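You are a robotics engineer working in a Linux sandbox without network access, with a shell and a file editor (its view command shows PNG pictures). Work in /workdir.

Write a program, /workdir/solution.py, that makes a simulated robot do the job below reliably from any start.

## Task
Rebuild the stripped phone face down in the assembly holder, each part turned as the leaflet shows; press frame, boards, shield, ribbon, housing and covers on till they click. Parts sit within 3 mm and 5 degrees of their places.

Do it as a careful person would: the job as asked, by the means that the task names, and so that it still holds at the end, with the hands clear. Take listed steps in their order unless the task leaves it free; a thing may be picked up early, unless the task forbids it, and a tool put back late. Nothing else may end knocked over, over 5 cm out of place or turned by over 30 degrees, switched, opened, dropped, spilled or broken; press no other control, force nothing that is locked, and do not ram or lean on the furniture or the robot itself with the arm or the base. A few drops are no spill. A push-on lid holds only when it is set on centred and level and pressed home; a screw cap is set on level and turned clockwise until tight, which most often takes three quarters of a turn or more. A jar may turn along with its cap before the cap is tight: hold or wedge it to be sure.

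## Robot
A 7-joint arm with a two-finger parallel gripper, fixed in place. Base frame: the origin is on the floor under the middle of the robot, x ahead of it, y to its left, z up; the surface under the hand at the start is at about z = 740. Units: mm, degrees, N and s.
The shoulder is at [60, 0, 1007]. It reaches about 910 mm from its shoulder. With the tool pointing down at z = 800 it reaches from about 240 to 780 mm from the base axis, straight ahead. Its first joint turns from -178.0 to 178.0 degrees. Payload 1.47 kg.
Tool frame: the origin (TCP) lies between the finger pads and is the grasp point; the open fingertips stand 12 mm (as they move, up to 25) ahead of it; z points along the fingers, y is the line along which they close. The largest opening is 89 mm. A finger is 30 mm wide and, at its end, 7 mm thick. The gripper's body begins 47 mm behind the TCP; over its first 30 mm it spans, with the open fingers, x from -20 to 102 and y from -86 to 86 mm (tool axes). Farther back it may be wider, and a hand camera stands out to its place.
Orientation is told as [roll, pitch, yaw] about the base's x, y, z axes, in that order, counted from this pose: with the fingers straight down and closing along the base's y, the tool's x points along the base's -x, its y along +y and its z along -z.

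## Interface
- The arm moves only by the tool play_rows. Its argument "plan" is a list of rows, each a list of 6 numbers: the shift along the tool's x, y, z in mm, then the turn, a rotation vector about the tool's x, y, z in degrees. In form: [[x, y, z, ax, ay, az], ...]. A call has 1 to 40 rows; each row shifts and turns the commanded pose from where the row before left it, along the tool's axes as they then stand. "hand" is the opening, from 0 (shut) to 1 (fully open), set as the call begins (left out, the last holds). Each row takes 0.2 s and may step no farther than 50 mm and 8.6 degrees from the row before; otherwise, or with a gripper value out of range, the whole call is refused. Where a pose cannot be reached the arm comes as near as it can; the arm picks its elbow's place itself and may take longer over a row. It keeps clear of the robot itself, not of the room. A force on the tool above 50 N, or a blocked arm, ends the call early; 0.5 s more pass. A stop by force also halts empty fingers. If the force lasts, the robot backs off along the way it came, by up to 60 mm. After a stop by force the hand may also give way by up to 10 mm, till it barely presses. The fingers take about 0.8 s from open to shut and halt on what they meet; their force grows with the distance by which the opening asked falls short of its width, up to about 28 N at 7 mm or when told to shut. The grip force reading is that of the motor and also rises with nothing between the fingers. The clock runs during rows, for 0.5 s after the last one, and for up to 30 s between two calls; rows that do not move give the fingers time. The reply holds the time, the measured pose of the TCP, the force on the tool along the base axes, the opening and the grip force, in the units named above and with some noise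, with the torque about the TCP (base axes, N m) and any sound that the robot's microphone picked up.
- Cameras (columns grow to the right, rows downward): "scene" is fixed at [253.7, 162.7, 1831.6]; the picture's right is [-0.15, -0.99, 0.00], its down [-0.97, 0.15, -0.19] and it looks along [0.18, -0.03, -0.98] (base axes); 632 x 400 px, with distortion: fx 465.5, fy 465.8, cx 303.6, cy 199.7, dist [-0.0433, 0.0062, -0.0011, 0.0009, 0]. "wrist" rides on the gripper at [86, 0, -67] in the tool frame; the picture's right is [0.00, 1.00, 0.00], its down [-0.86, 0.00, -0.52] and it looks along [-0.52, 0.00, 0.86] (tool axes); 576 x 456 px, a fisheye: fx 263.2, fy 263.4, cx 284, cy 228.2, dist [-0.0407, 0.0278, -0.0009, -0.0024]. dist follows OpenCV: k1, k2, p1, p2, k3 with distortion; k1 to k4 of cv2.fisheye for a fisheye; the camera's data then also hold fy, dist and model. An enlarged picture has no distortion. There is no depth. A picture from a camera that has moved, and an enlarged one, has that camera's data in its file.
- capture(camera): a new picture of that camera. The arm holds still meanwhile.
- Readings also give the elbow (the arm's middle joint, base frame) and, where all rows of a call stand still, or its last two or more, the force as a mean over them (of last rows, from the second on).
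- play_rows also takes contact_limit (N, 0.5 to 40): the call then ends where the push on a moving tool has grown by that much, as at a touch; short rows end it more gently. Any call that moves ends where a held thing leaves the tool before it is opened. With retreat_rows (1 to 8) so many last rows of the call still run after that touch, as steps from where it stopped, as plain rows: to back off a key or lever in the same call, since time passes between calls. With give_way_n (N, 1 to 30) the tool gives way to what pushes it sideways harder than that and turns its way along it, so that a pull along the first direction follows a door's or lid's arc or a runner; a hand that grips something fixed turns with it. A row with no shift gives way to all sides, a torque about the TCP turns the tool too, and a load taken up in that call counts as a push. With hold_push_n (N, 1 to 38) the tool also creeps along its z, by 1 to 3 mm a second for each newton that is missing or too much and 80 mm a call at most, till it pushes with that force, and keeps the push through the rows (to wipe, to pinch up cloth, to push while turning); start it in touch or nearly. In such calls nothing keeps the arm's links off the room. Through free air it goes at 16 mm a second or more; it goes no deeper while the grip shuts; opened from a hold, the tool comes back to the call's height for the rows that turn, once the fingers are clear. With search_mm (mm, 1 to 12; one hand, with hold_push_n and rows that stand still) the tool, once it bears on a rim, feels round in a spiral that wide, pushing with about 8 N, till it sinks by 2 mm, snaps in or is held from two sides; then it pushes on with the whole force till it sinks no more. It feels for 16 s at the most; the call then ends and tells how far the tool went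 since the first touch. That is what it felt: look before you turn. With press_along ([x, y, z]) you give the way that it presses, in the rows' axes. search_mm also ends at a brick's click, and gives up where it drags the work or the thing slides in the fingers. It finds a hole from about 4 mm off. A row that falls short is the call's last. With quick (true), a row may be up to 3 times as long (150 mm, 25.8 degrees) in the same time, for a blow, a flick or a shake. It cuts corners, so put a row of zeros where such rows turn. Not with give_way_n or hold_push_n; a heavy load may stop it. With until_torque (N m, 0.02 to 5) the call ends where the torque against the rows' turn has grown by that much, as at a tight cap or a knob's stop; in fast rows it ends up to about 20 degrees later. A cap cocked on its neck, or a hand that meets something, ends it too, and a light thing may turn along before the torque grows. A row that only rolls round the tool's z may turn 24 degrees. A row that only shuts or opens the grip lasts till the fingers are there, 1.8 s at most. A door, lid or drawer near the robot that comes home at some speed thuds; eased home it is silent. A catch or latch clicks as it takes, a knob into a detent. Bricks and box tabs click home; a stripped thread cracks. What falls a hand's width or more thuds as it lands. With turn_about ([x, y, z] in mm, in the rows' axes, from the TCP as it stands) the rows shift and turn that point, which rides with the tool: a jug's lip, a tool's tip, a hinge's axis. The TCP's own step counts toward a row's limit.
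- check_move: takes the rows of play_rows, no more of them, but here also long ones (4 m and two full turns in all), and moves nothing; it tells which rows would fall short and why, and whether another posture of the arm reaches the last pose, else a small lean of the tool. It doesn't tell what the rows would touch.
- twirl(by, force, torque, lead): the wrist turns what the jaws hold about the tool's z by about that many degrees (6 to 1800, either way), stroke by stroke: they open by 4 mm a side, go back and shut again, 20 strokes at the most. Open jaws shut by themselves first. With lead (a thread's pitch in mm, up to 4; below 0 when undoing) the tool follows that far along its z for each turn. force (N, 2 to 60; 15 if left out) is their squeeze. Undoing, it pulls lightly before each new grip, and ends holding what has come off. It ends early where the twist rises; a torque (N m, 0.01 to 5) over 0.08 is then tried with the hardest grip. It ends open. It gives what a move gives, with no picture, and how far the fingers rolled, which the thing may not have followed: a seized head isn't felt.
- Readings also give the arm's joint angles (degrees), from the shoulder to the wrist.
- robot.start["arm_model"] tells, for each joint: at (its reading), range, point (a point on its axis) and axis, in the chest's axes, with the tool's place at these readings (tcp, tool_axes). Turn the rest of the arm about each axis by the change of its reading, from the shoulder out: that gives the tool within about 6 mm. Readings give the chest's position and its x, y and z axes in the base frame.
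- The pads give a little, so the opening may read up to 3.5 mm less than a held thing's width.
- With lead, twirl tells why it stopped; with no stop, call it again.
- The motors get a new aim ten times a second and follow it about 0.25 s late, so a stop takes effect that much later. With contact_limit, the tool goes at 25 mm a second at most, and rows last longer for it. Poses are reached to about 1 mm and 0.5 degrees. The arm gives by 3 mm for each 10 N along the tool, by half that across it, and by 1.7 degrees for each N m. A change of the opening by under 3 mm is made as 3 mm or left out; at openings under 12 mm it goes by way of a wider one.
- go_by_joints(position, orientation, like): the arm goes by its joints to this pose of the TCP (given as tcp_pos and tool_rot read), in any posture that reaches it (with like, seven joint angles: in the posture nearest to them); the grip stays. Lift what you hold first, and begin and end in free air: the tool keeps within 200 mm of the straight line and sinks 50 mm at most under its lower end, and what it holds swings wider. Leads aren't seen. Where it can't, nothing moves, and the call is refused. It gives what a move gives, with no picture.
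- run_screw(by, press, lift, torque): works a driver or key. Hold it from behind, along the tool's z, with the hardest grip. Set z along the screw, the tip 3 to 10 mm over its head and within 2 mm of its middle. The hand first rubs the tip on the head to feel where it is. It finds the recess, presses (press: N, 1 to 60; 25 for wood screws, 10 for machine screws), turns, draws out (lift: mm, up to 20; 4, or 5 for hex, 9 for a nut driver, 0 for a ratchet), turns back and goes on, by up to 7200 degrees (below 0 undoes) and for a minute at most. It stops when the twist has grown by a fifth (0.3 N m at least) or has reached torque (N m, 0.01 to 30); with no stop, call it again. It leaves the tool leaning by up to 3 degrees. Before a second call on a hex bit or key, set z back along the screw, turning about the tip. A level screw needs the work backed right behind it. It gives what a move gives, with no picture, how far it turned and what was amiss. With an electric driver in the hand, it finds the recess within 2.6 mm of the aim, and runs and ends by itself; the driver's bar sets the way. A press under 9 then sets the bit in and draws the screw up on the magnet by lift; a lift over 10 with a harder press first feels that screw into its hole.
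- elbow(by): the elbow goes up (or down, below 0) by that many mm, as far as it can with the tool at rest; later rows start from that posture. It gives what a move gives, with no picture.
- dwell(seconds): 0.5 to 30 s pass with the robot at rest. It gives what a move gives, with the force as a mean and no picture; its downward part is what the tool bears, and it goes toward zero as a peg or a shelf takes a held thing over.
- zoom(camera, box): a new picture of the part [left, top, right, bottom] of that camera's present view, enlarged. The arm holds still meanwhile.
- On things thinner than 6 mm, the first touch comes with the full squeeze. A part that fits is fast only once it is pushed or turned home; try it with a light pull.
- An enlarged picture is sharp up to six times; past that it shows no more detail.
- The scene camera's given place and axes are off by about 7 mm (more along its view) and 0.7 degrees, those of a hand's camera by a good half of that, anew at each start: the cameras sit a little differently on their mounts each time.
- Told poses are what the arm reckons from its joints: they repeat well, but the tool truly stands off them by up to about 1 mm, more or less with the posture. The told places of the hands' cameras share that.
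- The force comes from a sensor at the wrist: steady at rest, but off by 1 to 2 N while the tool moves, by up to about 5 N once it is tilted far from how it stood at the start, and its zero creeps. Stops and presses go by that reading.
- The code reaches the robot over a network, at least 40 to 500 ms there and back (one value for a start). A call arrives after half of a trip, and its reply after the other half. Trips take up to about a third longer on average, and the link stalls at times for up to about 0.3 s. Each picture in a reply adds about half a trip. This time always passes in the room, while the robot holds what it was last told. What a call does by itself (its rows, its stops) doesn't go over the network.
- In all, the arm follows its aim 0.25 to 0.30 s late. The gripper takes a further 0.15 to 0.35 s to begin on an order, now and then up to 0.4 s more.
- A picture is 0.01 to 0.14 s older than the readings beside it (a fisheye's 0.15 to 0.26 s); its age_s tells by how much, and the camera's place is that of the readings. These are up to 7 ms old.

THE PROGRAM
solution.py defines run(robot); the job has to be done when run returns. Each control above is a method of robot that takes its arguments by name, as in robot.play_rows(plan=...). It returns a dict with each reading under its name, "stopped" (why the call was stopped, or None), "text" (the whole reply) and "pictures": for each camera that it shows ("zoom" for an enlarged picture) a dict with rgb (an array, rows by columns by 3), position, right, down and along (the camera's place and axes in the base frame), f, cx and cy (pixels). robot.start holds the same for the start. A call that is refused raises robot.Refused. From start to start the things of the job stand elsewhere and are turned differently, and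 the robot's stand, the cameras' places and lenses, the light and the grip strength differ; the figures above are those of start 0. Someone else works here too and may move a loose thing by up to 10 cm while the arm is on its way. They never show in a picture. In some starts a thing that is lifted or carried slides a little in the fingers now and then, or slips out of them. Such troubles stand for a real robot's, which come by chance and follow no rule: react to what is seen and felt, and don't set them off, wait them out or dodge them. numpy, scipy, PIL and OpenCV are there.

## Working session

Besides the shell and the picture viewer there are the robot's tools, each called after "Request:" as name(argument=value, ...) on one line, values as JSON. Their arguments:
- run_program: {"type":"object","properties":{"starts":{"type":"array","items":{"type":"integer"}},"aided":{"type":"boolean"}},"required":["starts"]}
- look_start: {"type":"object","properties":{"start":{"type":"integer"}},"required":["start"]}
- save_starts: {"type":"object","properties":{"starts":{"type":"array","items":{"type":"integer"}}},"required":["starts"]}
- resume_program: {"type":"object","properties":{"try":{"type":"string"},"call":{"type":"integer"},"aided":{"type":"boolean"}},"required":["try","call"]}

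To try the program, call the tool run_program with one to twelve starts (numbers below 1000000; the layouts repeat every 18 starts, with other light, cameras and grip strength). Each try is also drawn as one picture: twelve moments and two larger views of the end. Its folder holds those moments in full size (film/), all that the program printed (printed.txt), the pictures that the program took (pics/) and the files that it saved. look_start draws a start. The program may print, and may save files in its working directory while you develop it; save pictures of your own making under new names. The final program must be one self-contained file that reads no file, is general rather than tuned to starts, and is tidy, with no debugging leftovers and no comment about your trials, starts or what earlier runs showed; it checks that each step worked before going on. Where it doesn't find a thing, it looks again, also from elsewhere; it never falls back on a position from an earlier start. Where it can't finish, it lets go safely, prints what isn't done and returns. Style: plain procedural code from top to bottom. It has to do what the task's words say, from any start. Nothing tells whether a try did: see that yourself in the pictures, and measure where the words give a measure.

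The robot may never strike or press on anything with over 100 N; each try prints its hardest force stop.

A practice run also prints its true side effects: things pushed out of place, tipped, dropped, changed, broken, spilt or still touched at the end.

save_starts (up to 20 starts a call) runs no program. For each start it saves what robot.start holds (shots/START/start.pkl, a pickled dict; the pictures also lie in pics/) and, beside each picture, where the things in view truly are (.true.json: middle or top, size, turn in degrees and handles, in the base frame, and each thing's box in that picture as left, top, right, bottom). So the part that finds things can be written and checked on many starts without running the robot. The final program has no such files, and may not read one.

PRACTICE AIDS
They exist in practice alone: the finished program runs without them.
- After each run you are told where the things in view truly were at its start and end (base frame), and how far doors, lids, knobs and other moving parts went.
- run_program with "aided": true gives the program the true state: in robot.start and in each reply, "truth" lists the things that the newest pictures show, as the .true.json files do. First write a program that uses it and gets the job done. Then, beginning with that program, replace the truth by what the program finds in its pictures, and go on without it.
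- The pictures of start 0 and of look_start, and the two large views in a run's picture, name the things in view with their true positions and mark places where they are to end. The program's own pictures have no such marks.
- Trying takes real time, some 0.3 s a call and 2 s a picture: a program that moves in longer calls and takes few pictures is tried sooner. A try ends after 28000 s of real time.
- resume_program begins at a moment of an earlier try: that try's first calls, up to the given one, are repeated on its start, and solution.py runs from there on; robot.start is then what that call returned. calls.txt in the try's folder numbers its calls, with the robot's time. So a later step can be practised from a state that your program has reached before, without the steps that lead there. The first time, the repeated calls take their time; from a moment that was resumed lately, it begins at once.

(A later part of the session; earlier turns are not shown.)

Request:
run_program(starts=[112,113,114,115,116,117,118,119,120,121,122,123])

```text
start 112: the program ran to its end; ended at 1362 s after 605 calls; force stops 0; side effects: none; picture: runs/050_start112/film.png
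truly, at the start (base frame, mm): copper backed screen middle [323.0, 609.0, 754.0], turned -29.0 degrees; large camera module middle [353.0, 487.0, 756.0], turned -31.0 degrees; gold camera module middle [390.0, 464.0, 756.0], turned -31.0 degrees; red ear speaker middle [369.0, 428.0, 755.0], turned -31.0 degrees; black loudspeaker middle [287.0, 379.0, 756.0], turned -31.0 degrees; yellow headphone jack middle [347.0, 392.0, 756.0], turned -31.0 degrees; white pouch battery middle [471.0, 199.0, 755.0], turned -47.0 degrees; pocketed middle frame middle [236.0, 657.0, 756.0], turned -29.0 degrees; large teal circuit board middle [562.0, 308.0, 754.0], turned -47.0 degrees; small teal port board middle [526.0, 274.0, 755.0], turned -47.0 degrees; silver shield can middle [325.0, 356.0, 754.0], turned -31.0 degrees; orange ribbon link middle [576.0, 261.0, 753.0], turned -47.0 degrees; black inner housing middle [661.0, 158.0, 752.0], turned -70.0 degrees; steel blue back plate middle [694.0, 64.0, 754.0], turned -70.0 degrees; twin lens cover middle [282.0, 328.0, 755.0], turned -31.0 degrees; yellow port brush middle [-48.0, 610.0, 770.0], turned -45.0 degrees
truly, at the end (base frame, mm): copper backed screen middle [439.0, 334.0, 759.0], turned -45.0 degrees; pocketed middle frame middle [439.0, 334.0, 763.0], turned -45.0 degrees; black inner housing middle [439.0, 334.0, 767.0], turned -45.0 degrees; steel blue back plate middle [439.0, 334.0, 770.0], turned -45.0 degrees; twin lens cover middle [459.0, 385.0, 771.0], turned -45.0 degrees; phone rebuild leaflet middle [635.0, 494.0, 873.0], turned -39.0 degrees; small parts rest middle [328.0, 403.0, 747.0], turned -31.0 degrees; circuit rest middle [516.0, 240.0, 746.0], turned -47.0 degrees; wide parts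 rest middle [280.0, 633.0, 746.0], turned -29.0 degrees; wide parts rest middle [678.0, 111.0, 746.0], turned -70.0 degrees
The phone is rebuilt.

start 113: the program ran to its end; ended at 1719 s after 672 calls; force stops 0; side effects: none; picture: runs/050_start113/film.png
truly, at the start (base frame, mm): copper backed screen middle [275.0, 466.0, 754.0], turned -48.0 degrees; large camera module middle [402.0, 461.0, 756.0], turned -46.0 degrees; gold camera module middle [433.0, 430.0, 756.0], turned -46.0 degrees; red ear speaker middle [403.0, 400.0, 755.0], turned -46.0 degrees; black loudspeaker middle [312.0, 373.0, 756.0], turned -46.0 degrees; yellow headphone jack middle [373.0, 371.0, 756.0], turned -46.0 degrees; white pouch battery middle [570.0, 178.0, 755.0], turned -36.0 degrees; pocketed middle frame middle [208.0, 540.0, 756.0], turned -48.0 degrees; large teal circuit board middle [639.0, 302.0, 754.0], turned -36.0 degrees; small teal port board middle [609.0, 262.0, 755.0], turned -36.0 degrees; silver shield can middle [342.0, 342.0, 754.0], turned -46.0 degrees; orange ribbon link middle [661.0, 259.0, 753.0], turned -36.0 degrees; black inner housing middle [720.0, 166.0, 752.0], turned -36.0 degrees; steel blue back plate middle [801.0, 108.0, 754.0], turned -36.0 degrees; twin lens cover middle [294.0, 325.0, 755.0], turned -46.0 degrees; wide parts rest middle [241.0, 503.0, 746.0], turned -48.0 degrees
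truly, at the end (base frame, mm): copper backed screen middle [510.0, 334.0, 759.0], turned -45.0 degrees; pocketed middle frame middle [510.0, 334.0, 763.0], turned -45.0 degrees; black inner housing middle [510.0, 334.0, 767.0], turned -45.0 degrees; steel blue back plate middle [510.0, 334.0, 770.0], turned -45.0 degrees; twin lens cover middle [530.0, 385.0, 771.0], turned -44.0 degrees; phone rebuild leaflet middle [624.0, 567.0, 873.0], turned -48.0 degrees; circuit rest middle [606.0, 227.0, 746.0], turned -36.0 degrees; small parts rest middle [357.0, 387.0, 746.0], turned -46.0 degrees; wide parts rest middle [241.0, 503.0, 746.0], turned -48.0 degrees; wide parts rest middle [761.0, 137.0, 746.0], turned -36.0 degrees
The phone is rebuilt.

start 114: the program ran to its end; ended at 1536 s after 574 calls; force stops 0; side effects: none; picture: runs/050_start114/film.png
truly, at the start (base frame, mm): copper backed screen middle [268.0, 609.0, 754.0], turned -46.0 degrees; large camera module middle [334.0, 512.0, 756.0], turned -56.0 degrees; gold camera module middle [358.0, 476.0, 756.0], turned -56.0 degrees; blue selfie camera middle [175.0, 469.0, 743.0], turned 46.0 degrees; red ear speaker middle [323.0, 452.0, 755.0], turned -56.0 degrees; round vibration motor middle [264.0, 466.0, 755.0], turned -56.0 degrees; black loudspeaker middle [229.0, 443.0, 756.0], turned -56.0 degrees; yellow headphone jack middle [288.0, 429.0, 756.0], turned -56.0 degrees; white pouch battery middle [501.0, 243.0, 755.0], turned -27.0 degrees; pocketed middle frame middle [198.0, 681.0, 756.0], turned -46.0 degrees; large teal circuit board middle [548.0, 377.0, 754.0], turned -27.0 degrees; small teal port board middle [526.0, 332.0, 755.0], turned -27.0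 degrees; silver shield can middle [253.0, 406.0, 754.0], turned -56.0 degrees; orange ribbon link middle [578.0, 337.0, 753.0], turned -27.0 degrees; black inner housing middle [645.0, 228.0, 752.0], turned -49.0 degrees; steel blue back plate middle [711.0, 153.0, 754.0], turned -49.0 degrees
truly, at the end (base frame, mm): copper backed screen middle [440.0, 404.0, 759.0], turned -45.0 degrees; pocketed middle frame middle [440.0, 404.0, 763.0], turned -45.0 degrees; black inner housing middle [440.0, 404.0, 767.0], turned -45.0 degrees; steel blue back plate middle [440.0, 404.0, 770.0], turned -45.0 degrees; twin lens cover middle [459.0, 455.0, 771.0], turned -45.0 degrees; phone rebuild leaflet middle [585.0, 613.0, 873.0], turned -40.0 degrees; circuit rest middle [528.0, 297.0, 746.0], turned -27.0 degrees; small parts rest middle [276.0, 448.0, 746.0], turned -56.0 degrees; wide parts rest middle [233.0, 645.0, 746.0], turned -46.0 degrees; wide parts rest middle [678.0, 190.0, 746.0], turned -49.0 degrees
The phone is rebuilt.

start 115: the program ran to its end; ended at 1433 s after 583 calls; force stops 0; side effects: none; picture: runs/050_start115/film.png
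truly, at the start (base frame, mm): copper backed screen middle [470.0, 291.0, 754.0], turned -100.0 degrees; large camera module middle [544.0, 186.0, 756.0], turned -83.0 degrees; gold camera module middle [550.0, 143.0, 756.0], turned -83.0 degrees; red ear speaker middle [508.0, 138.0, 755.0], turned -83.0 degrees; black loudspeaker middle [419.0, 172.0, 756.0], turned -83.0 degrees; yellow headphone jack middle [466.0, 133.0, 756.0], turned -83.0 degrees; white pouch battery middle [361.0, -65.0, 755.0], turned -114.0 degrees; pocketed middle frame middle [488.0, 389.0, 756.0], turned -100.0 degrees; large teal circuit board middle [497.0, -106.0, 754.0], turned -114.0 degrees; small teal port board middle [452.0, -86.0, 755.0], turned -114.0 degrees; silver shield can middle [424.0, 128.0, 754.0], turned -83.0 degrees; orange ribbon link middle [459.0, -137.0, 753.0], turned -114.0 degrees; black inner housing middle [450.0, -250.0, 752.0], turned -74.0 degrees; steel blue back plate middle [477.0, -347.0, 754.0], turned -74.0 degrees; twin lens cover middle [376.0, 144.0, 755.0], turned -83.0 degrees; yellow port brush middle [347.0, 565.0, 770.0], turned -90.0 degrees
truly, at the end (base frame, mm): copper backed screen middle [497.0, 25.0, 759.0], turned -90.0 degrees; pocketed middle frame middle [497.0, 25.0, 763.0], turned -90.0 degrees; black inner housing middle [497.0, 25.0, 767.0], turned -90.0 degrees; steel blue back plate middle [497.0, 25.0, 770.0], turned -89.0 degrees; twin lens cover middle [546.0, 48.0, 771.0], turned -90.0 degrees; small parts rest middle [464.0, 155.0, 746.0], turned -83.0 degrees; phone rebuild leaflet middle [789.0, 54.0, 873.0], turned -101.0 degrees; circuit rest middle [417.0, -90.0, 746.0], turned -114.0 degrees; wide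 parts rest middle [479.0, 340.0, 746.0], turned -100.0 degrees; wide parts rest middle [464.0, -299.0, 746.0], turned -74.0 degrees
The phone is rebuilt.

start 116: the program ran to its end; ended at 1786 s after 654 calls; force stops 0; side effects: none; picture: runs/050_start116/film.png
truly, at the start (base frame, mm): copper backed screen middle [553.0, 304.0, 754.0], turned -90.0 degrees; large camera module middle [430.0, 205.0, 756.0], turned -63.0 degrees; gold camera module middle [450.0, 165.0, 756.0], turned -63.0 degrees; red ear speaker middle [412.0, 147.0, 755.0], turned -63.0 degrees; black loudspeaker middle [318.0, 149.0, 756.0], turned -63.0 degrees; yellow headphone jack middle [375.0, 128.0, 756.0], turned -63.0 degrees; white pouch battery middle [348.0, -114.0, 755.0], turned -85.0 degrees; pocketed middle frame middle [554.0, 404.0, 756.0], turned -90.0 degrees; large teal circuit board middle [487.0, -84.0, 754.0], turned -85.0 degrees; small teal port board middle [437.0, -88.0, 755.0], turned -85.0 degrees; silver shield can middle [337.0, 109.0, 754.0], turned -63.0 degrees; orange ribbon link middle [469.0, -129.0, 753.0], turned -85.0 degrees; black inner housing middle [484.0, -261.0, 752.0], turned -105.0 degrees; steel blue back plate middle [458.0, -357.0, 754.0], turned -105.0 degrees; twin lens cover middle [286.0, 108.0, 755.0], turned -63.0 degrees; circuit rest middle [409.0, -108.0, 746.0], turned -85.0 degrees
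truly, at the end (base frame, mm): copper backed screen middle [447.0, 25.0, 759.0], turned -90.0 degrees; pocketed middle frame middle [447.0, 25.0, 763.0], turned -90.0 degrees; black inner housing middle [447.0, 25.0, 767.0], turned -90.0 degrees; steel blue back plate middle [447.0, 25.0, 770.0], turned -90.0 degrees; twin lens cover middle [497.0, 48.0, 771.0], turned -91.0 degrees; phone rebuild leaflet middle [714.0, -35.0, 873.0], turned -82.0 degrees; small parts rest middle [365.0, 148.0, 746.0], turned -63.0 degrees; circuit rest middle [409.0, -108.0, 746.0], turned -85.0 degrees; wide parts rest middle [554.0, 354.0, 746.0], turned -90.0 degrees; wide parts rest middle [471.0, -309.0, 746.0], turned -105.0 degrees
The phone is rebuilt.

start 117: the program ran to its end; ended at 1317 s after 562 calls; force stops 0; side effects: none; picture: runs/050_start117/film.png
truly, at the start (base frame, mm): copper backed screen middle [115.0, 602.0, 754.0], turned -67.0 degrees; large camera module middle [229.0, 572.0, 756.0], turned -44.0 degrees; gold camera module middle [260.0, 541.0, 756.0], turned -44.0 degrees; red ear speaker middle [231.0, 511.0, 755.0], turned -44.0 degrees; black loudspeaker middle [141.0, 481.0, 756.0], turned -44.0 degrees; yellow headphone jack middle [202.0, 481.0, 756.0], turned -44.0 degrees; white pouch battery middle [369.0, 258.0, 755.0], turned -48.0 degrees; pocketed middle frame middle [76.0, 694.0, 756.0], turned -67.0 degrees; large teal circuit board middle [462.0, 366.0, 754.0], turned -48.0 degrees; small teal port board middle [424.0, 332.0, 755.0], turned -48.0 degrees; silver shield can middle [173.0, 450.0, 754.0], turned -44.0 degrees; orange ribbon link middle [475.0, 318.0, 753.0], turned -48.0 degrees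; black inner housing middle [570.0, 284.0, 752.0], turned -41.0 degrees; steel blue back plate middle [646.0, 218.0, 754.0], turned -41.0 degrees; twin lens cover middle [125.0, 433.0, 755.0], turned -44.0 degrees; small parts rest middle [186.0, 496.0, 746.0], turned -44.0 degrees
truly, at the end (base frame, mm): copper backed screen middle [333.0, 440.0, 759.0], turned -45.0 degrees; pocketed middle frame middle [333.0, 440.0, 763.0], turned -45.0 degrees; black inner housing middle [333.0, 440.0, 767.0], turned -45.0 degrees; steel blue back plate middle [333.0, 440.0, 770.0], turned -45.0 degrees; twin lens cover middle [353.0, 491.0, 771.0], turned -45.0 degrees; small parts rest middle [186.0, 496.0, 746.0], turned -44.0 degrees; phone rebuild leaflet middle [519.0, 680.0, 873.0], turned -51.0 degrees; circuit rest middle [414.0, 299.0, 746.0], turned -48.0 degrees; wide parts rest middle [95.0, 648.0, 746.0], turned -67.0 degrees; wide parts rest middle [608.0, 251.0, 746.0], turned -41.0 degrees
The phone is rebuilt.

start 118: the program ran to its end; ended at 1476 s after 599 calls; force stops 0; side effects: none; picture: runs/050_start118/film.png
truly, at the start (base frame, mm): copper backed screen middle [171.0, 606.0, 754.0], turned -35.0 degrees; large camera module middle [288.0, 526.0, 756.0], turned -46.0 degrees; gold camera module middle [318.0, 495.0, 756.0], turned -46.0 degrees; blue selfie camera middle [172.0, 424.0, 748.0], turned -160.0 degrees; red ear speaker middle [288.0, 465.0, 755.0], turned -46.0 degrees; round vibration motor middle [227.0, 468.0, 755.0], turned -46.0 degrees; black loudspeaker middle [197.0, 439.0, 756.0], turned -46.0 degrees; yellow headphone jack middle [258.0, 436.0, 756.0], turned -46.0 degrees;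 white pouch battery middle [357.0, 211.0, 755.0], turned -67.0 degrees; pocketed middle frame middle [90.0, 664.0, 756.0], turned -35.0 degrees; large teal circuit board middle [480.0, 283.0, 754.0], turned -67.0 degrees; small teal port board middle [434.0, 263.0, 755.0], turned -67.0 degrees; silver shield can middle [228.0, 407.0, 754.0], turned -46.0 degrees; orange ribbon link middle [477.0, 234.0, 753.0], turned -67.0 degrees; black inner housing middle [584.0, 209.0, 752.0], turned -41.0 degrees; steel blue back plate middle [658.0, 143.0, 754.0], turned -41.0 degrees
truly, at the end (base frame, mm): copper backed screen middle [369.0, 404.0, 759.0], turned -45.0 degrees; pocketed middle frame middle [369.0, 404.0, 763.0], turned -45.0 degrees; black inner housing middle [369.0, 404.0, 767.0], turned -45.0 degrees; steel blue back plate middle [369.0, 404.0, 770.0], turned -45.0 degrees; twin lens cover middle [389.0, 455.0, 771.0], turned -45.0 degrees; small parts rest middle [243.0, 452.0, 746.0], turned -46.0 degrees; phone rebuild leaflet middle [593.0, 595.0, 873.0], turned -63.0 degrees; circuit rest middle [413.0, 235.0, 746.0], turned -67.0 degrees; wide parts rest middle [131.0, 635.0, 746.0], turned -35.0 degrees; wide parts rest middle [621.0, 176.0, 746.0], turned -41.0 degrees
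The phone is rebuilt.

start 119: the program ran to its end; ended at 1326 s after 561 calls; force stops 0; side effects: none; picture: runs/050_start119/film.png
truly, at the start (base frame, mm): copper backed screen middle [569.0, 329.0, 754.0], turned -92.0 degrees; large camera module middle [576.0, 214.0, 756.0], turned -95.0 degrees; gold camera module middle [573.0, 170.0, 756.0], turned -95.0 degrees; blue selfie camera middle [308.0, 17.0, 743.0], turned -109.0 degrees; red ear speaker middle [531.0, 173.0, 755.0], turned -95.0 degrees; round vibration motor middle [492.0, 220.0, 755.0], turned -95.0 degrees; black loudspeaker middle [451.0, 224.0, 756.0], turned -95.0 degrees; yellow headphone jack middle [489.0, 176.0, 756.0], turned -95.0 degrees; white pouch battery middle [426.0, -46.0, 755.0], turned -94.0 degrees; pocketed middle frame middle [572.0, 429.0, 756.0], turned -92.0 degrees; large teal circuit board middle [568.0, -39.0, 754.0], turned -94.0 degrees; small teal port board middle [518.0, -35.0, 755.0], turned -94.0 degrees; silver shield can middle [447.0, 180.0, 754.0], turned -95.0 degrees; orange ribbon link middle [543.0, -81.0, 753.0], turned -94.0 degrees; black inner housing middle [370.0, -172.0, 752.0], turned -86.0 degrees; steel blue back plate middle [377.0, -272.0, 754.0], turned -86.0 degrees
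truly, at the end (base frame, mm): copper backed screen middle [497.0, 75.0, 759.0], turned -90.0 degrees; pocketed middle frame middle [497.0, 75.0, 763.0], turned -90.0 degrees; black inner housing middle [497.0, 75.0, 767.0], turned -90.0 degrees; steel blue back plate middle [497.0, 75.0, 770.0], turned -90.0 degrees; twin lens cover middle [546.0, 97.0, 771.0], turned -90.0 degrees; small parts rest middle [491.0, 198.0, 746.0], turned -95.0 degrees; phone rebuild leaflet middle [751.0, 31.0, 873.0], turned -91.0 degrees; circuit rest middle [487.0, -50.0, 746.0], turned -94.0 degrees; wide parts rest middle [571.0, 379.0, 746.0], turned -92.0 degrees; wide parts rest middle [374.0, -222.0, 746.0], turned -86.0 degrees
The phone is rebuilt.

start 120: the program ran to its end; ended at 1509 s after 588 calls; force stops 0; side effects: none; picture: runs/050_start120/film.png
truly, at the start (base frame, mm): copper backed screen middle [385.0, 610.0, 754.0], turned -10.0 degrees; large camera module middle [491.0, 537.0, 756.0], turned -43.0 degrees; gold camera module middle [523.0, 508.0, 756.0], turned -43.0 degrees; red ear speaker middle [495.0, 477.0, 755.0], turned -43.0 degrees; black loudspeaker middle [406.0, 445.0, 756.0], turned -43.0 degrees; yellow headphone jack middle [466.0, 446.0, 756.0], turned -43.0 degrees; white pouch battery middle [563.0, 206.0, 755.0], turned -51.0 degrees; pocketed middle frame middle [287.0, 626.0, 756.0], turned -10.0 degrees; large teal circuit board middle [661.0, 309.0, 754.0], turned -51.0 degrees; small teal port board middle [622.0, 278.0, 755.0], turned -51.0 degrees; silver shield can middle [438.0, 415.0, 754.0], turned -43.0 degrees; orange ribbon link middle [672.0, 261.0, 753.0], turned -51.0 degrees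; black inner housing middle [689.0, 118.0, 752.0], turned -65.0 degrees; steel blue back plate middle [730.0, 27.0, 754.0], turned -65.0 degrees; twin lens cover middle [391.0, 396.0, 755.0], turned -43.0 degrees; small parts rest middle [450.0, 461.0, 746.0], turned -43.0 degrees
truly, at the end (base frame, mm): copper backed screen middle [545.0, 369.0, 759.0], turned -45.0 degrees; pocketed middle frame middle [545.0, 369.0, 763.0], turned -45.0 degrees; black inner housing middle [545.0, 369.0, 767.0], turned -45.0 degrees; steel blue back plate middle [545.0, 369.0, 770.0], turned -47.0 degrees; twin lens cover middle [567.0, 419.0, 771.0], turned -47.0 degrees; phone rebuild leaflet middle [764.0, 500.0, 873.0], turned -51.0 degrees; small parts rest middle [450.0, 461.0, 746.0], turned -43.0 degrees; circuit rest middle [610.0, 245.0, 746.0], turned -51.0 degrees; wide parts rest middle [336.0, 618.0, 746.0], turned -10.0 degrees; wide parts rest middle [709.0, 73.0, 746.0], turned -65.0 degrees
The phone is rebuilt.

start 121: the program ran to its end; ended at 1445 s after 573 calls; force stops 0; side effects: none; picture: runs/050_start121/film.png
truly, at the start (base frame, mm): copper backed screen middle [173.0, 560.0, 754.0], turned -49.0 degrees; large camera module middle [293.0, 531.0, 756.0], turned -43.0 degrees; gold camera module middle [325.0, 501.0, 756.0], turned -43.0 degrees; red ear speaker middle [297.0, 470.0, 755.0], turned -43.0 degrees; black loudspeaker middle [207.0, 439.0, 756.0], turned -43.0 degrees; yellow headphone jack middle [268.0, 439.0, 756.0], turned -43.0 degrees; white pouch battery middle [422.0, 176.0, 755.0], turned -45.0 degrees; pocketed middle frame middle [107.0, 636.0, 756.0], turned -49.0 degrees; large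 teal circuit board middle [509.0, 288.0, 754.0], turned -45.0 degrees; small teal port board middle [474.0, 253.0, 755.0], turned -45.0 degrees; silver shield can middle [240.0, 409.0, 754.0], turned -43.0 degrees; orange ribbon link middle [524.0, 242.0, 753.0], turned -45.0 degrees; black inner housing middle [543.0, 120.0, 752.0], turned -47.0 degrees; steel blue back plate middle [611.0, 47.0, 754.0], turned -47.0 degrees; twin lens cover middle [192.0, 390.0, 755.0], turned -43.0 degrees; small parts rest middle [252.0, 454.0, 746.0], turned -43.0 degrees
truly, at the end (base frame, mm): copper backed screen middle [404.0, 369.0, 759.0], turned -45.0 degrees; pocketed middle frame middle [404.0, 369.0, 763.0], turned -45.0 degrees; black inner housing middle [404.0, 369.0, 767.0], turned -45.0 degrees; steel blue back plate middle [404.0, 369.0, 770.0], turned -45.0 degrees; twin lens cover middle [424.0, 420.0, 771.0], turned -44.0 degrees; phone rebuild leaflet middle [585.0, 581.0, 873.0], turned -35.0 degrees; small parts rest middle [252.0, 454.0, 746.0], turned -43.0 degrees; circuit rest middle [465.0, 219.0, 746.0], turned -45.0 degrees; wide parts rest middle [140.0, 598.0, 746.0], turned -49.0 degrees; wide parts rest middle [577.0, 83.0, 746.0], turned -47.0 degrees
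The phone is rebuilt.

start 122: the program ran to its end; ended at 1399 s after 606 calls; force stops 0; side effects: none; picture: runs/050_start122/film.png
truly, at the start (base frame, mm): copper backed screen middle [397.0, 212.0, 754.0], turned -113.0 degrees; large camera module middle [528.0, 86.0, 756.0], turned -94.0 degrees; gold camera module middle [525.0, 42.0, 756.0], turned -94.0 degrees; red ear speaker middle [483.0, 45.0, 755.0], turned -94.0 degrees; round vibration motor middle [445.0, 92.0, 755.0], turned -94.0 degrees; black loudspeaker middle [403.0, 95.0, 756.0], turned -94.0 degrees; yellow headphone jack middle [442.0, 48.0, 756.0], turned -94.0 degrees; white pouch battery middle [363.0, -213.0, 755.0], turned -88.0 degrees; pocketed middle frame middle [435.0, 305.0, 756.0], turned -113.0 degrees; large teal circuit board middle [503.0, -191.0, 754.0], turned -88.0 degrees; small teal port board middle [453.0, -193.0, 755.0], turned -88.0 degrees; silver shield can middle [400.0, 51.0, 754.0], turned -94.0 degrees; orange ribbon link middle [483.0, -236.0, 753.0], turned -88.0 degrees; black inner housing middle [345.0, -316.0, 752.0], turned -95.0 degrees; steel blue back plate middle [337.0, -416.0, 754.0], turned -95.0 degrees; twin lens cover middle [355.0, 76.0, 755.0], turned -94.0 degrees
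truly, at the end (base frame, mm): copper backed screen middle [447.0, -75.0, 759.0], turned -90.0 degrees; pocketed middle frame middle [447.0, -75.0, 763.0], turned -90.0 degrees; black inner housing middle [447.0, -75.0, 767.0], turned -90.0 degrees; steel blue back plate middle [447.0, -75.0, 770.0], turned -90.0 degrees; twin lens cover middle [497.0, -52.0, 771.0], turned -89.0 degrees; small parts rest middle [443.0, 70.0, 746.0], turned -94.0 degrees; circuit rest middle [424.0, -212.0, 746.0], turned -88.0 degrees; phone rebuild leaflet middle [745.0, -78.0, 873.0], turned -80.0 degrees; wide parts rest middle [416.0, 259.0, 746.0], turned -113.0 degrees; wide parts rest middle [341.0, -366.0, 746.0], turned -95.0 degrees
The phone is rebuilt.

start 123: the program ran to its end; ended at 2322 s after 825 calls; force stops 0; side effects: none; picture: runs/050_start123/film.png
truly, at the start (base frame, mm): copper backed screen middle [260.0, 438.0, 754.0], turned -47.0 degrees; large camera module middle [484.0, 530.0, 756.0], turned -48.0 degrees; gold camera module middle [513.0, 497.0, 756.0], turned -48.0 degrees; red ear speaker middle [482.0, 469.0, 755.0], turned -48.0 degrees; black loudspeaker middle [390.0, 445.0, 756.0], turned -48.0 degrees; yellow headphone jack middle [451.0, 441.0, 756.0], turned -48.0 degrees; white pouch battery middle [567.0, 215.0, 755.0], turned -50.0 degrees; pocketed middle frame middle [192.0, 511.0, 756.0], turned -47.0 degrees; large teal circuit board middle [663.0, 320.0, 754.0], turned -50.0 degrees; small teal port board middle [625.0, 288.0, 755.0], turned -50.0 degrees; silver shield can middle [420.0, 413.0, 754.0], turned -48.0 degrees; orange ribbon link middle [674.0, 272.0, 753.0], turned -50.0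 degrees; black inner housing middle [634.0, 112.0, 752.0], turned -50.0 degrees; steel blue back plate middle [698.0, 35.0, 754.0], turned -50.0 degrees; twin lens cover middle [371.0, 398.0, 755.0], turned -48.0 degrees; wide parts rest middle [226.0, 475.0, 746.0], turned -47.0 degrees
truly, at the end (base frame, mm): copper backed screen middle [510.0, 333.0, 759.0], turned -45.0 degrees; pocketed middle frame middle [510.0, 333.0, 763.0], turned -45.0 degrees; black inner housing middle [510.0, 333.0, 767.0], turned -45.0 degrees; steel blue back plate middle [510.0, 333.0, 770.0], turned -45.0 degrees; twin lens cover middle [530.0, 384.0, 771.0], turned -44.0 degrees; small parts rest middle [436.0, 457.0, 746.0], turned -48.0 degrees; phone rebuild leaflet middle [694.0, 542.0, 873.0], turned -49.0 degrees; circuit rest middle [613.0, 255.0, 746.0], turned -50.0 degrees; wide parts rest middle [226.0, 475.0, 746.0], turned -47.0 degrees; wide parts rest middle [666.0, 73.0, 746.0], turned -50.0 degrees
The phone is rebuilt.
```

View /workdir/runs/050_start120/film.png

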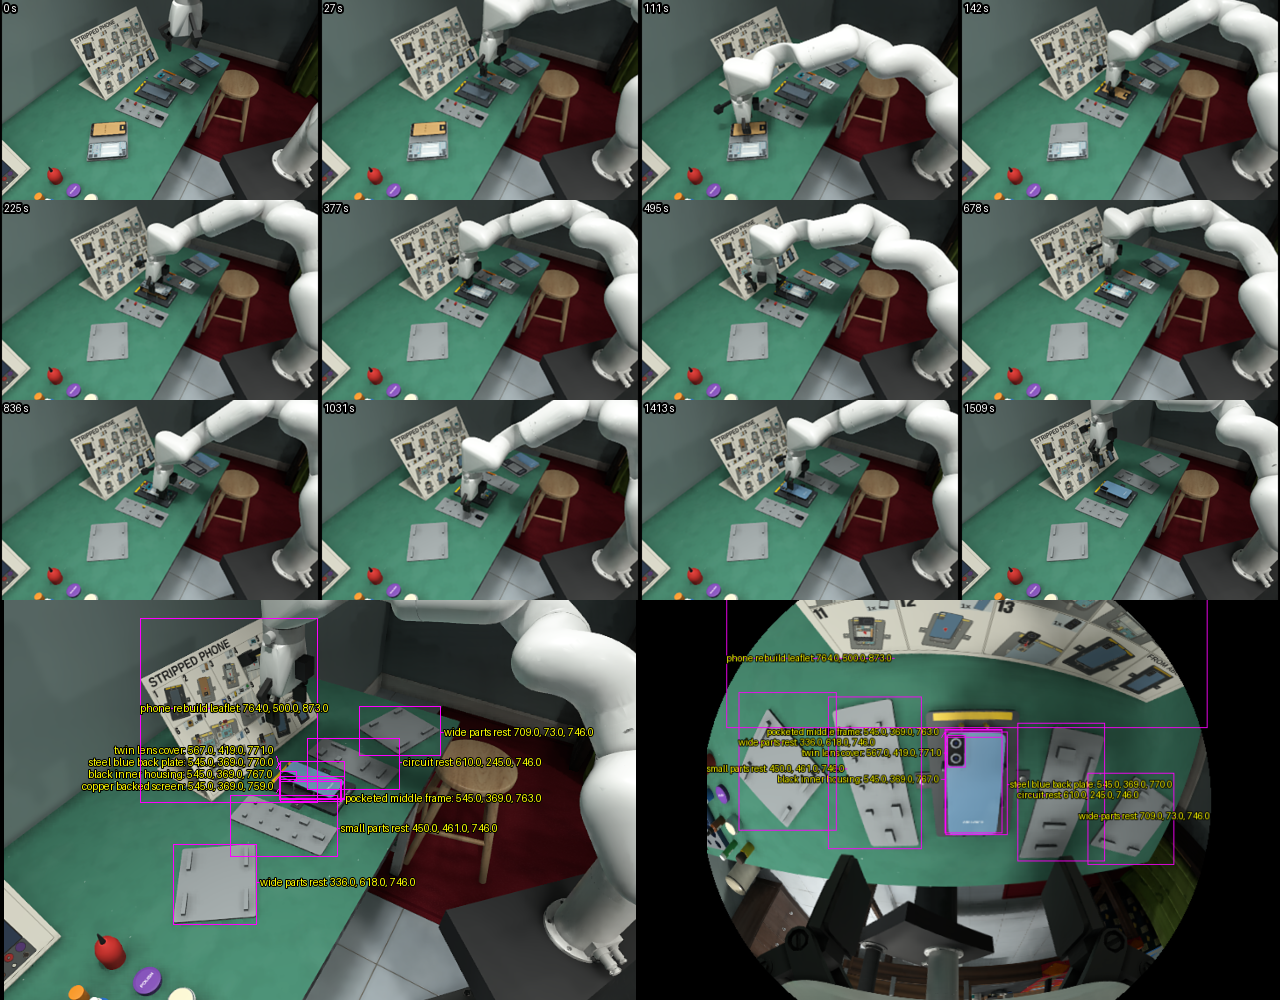

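```bash
cd /workdir; for s in $(seq 112 123); do d=runs/050_start$s; echo "$s: $(cat $d/printed.txt | head -5 | tr '\n' '|')  pics $(ls $d/pics | wc -l)"; done; ls runs/050_start120 runs/050_start120/film; head -5 runs/050_start120/calls.txt; tail -30 runs/050_start120/calls.txt | cut -c1-220
```

```text
112: The phone is rebuilt.|  pics 342
113: The phone is rebuilt.|  pics 380
114: The phone is rebuilt.|  pics 356
115: The phone is rebuilt.|  pics 318
116: The phone is rebuilt.|  pics 404
117: The phone is rebuilt.|  pics 356
118: The phone is rebuilt.|  pics 356
119: The phone is rebuilt.|  pics 316
120: The phone is rebuilt.|  pics 336
121: The phone is rebuilt.|  pics 356
122: The phone is rebuilt.|  pics 336
123: The phone is rebuilt.|  pics 484
runs/050_start120:
calls.txt
film
film.png
pics
printed.txt
solution.py

runs/050_start120/film:
00_0s.png
01_27s.png
02_111s.png
03_142s.png
04_225s.png
05_377s.png
06_495s.png
07_678s.png
08_836s.png
09_1031s.png
10_1413s.png
11_1509s.png
1 3.6 s go_by_joints
2 6.5 s play_rows
3 6.5 s zoom
4 6.8 s zoom
5 6.9 s zoom
559 1443.4 s play_rows
560 1446.8 s play_rows
561 1446.9 s zoom
562 1447.2 s zoom
563 1448.8 s play_rows
564 1450.5 s play_rows
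565 1452.1 s play_rows
566 1453.8 s play_rows
567 1455.5 s play_rows
568 1457.2 s play_rows
569 1458.8 s play_rows
570 1460.5 s play_rows
571 1462.2 s play_rows
572 1463.2 s play_rows
573 1465.3 s play_rows
574 1467.2 s play_rows
575 1471.0 s play_rows
576 1471.1 s zoom
577 1475.4 s play_rows
578 1475.5 s zoom
579 1486.3 s play_rows
580 1488.9 s play_rows
581 1491.4 s play_rows
582 1494.5 s play_rows
583 1498.4 s play_rows
584 1498.5 s zoom
585 1502.7 s play_rows
586 1502.8 s zoom
587 1507.4 s play_rows
588 1509.0 s play_rows
```

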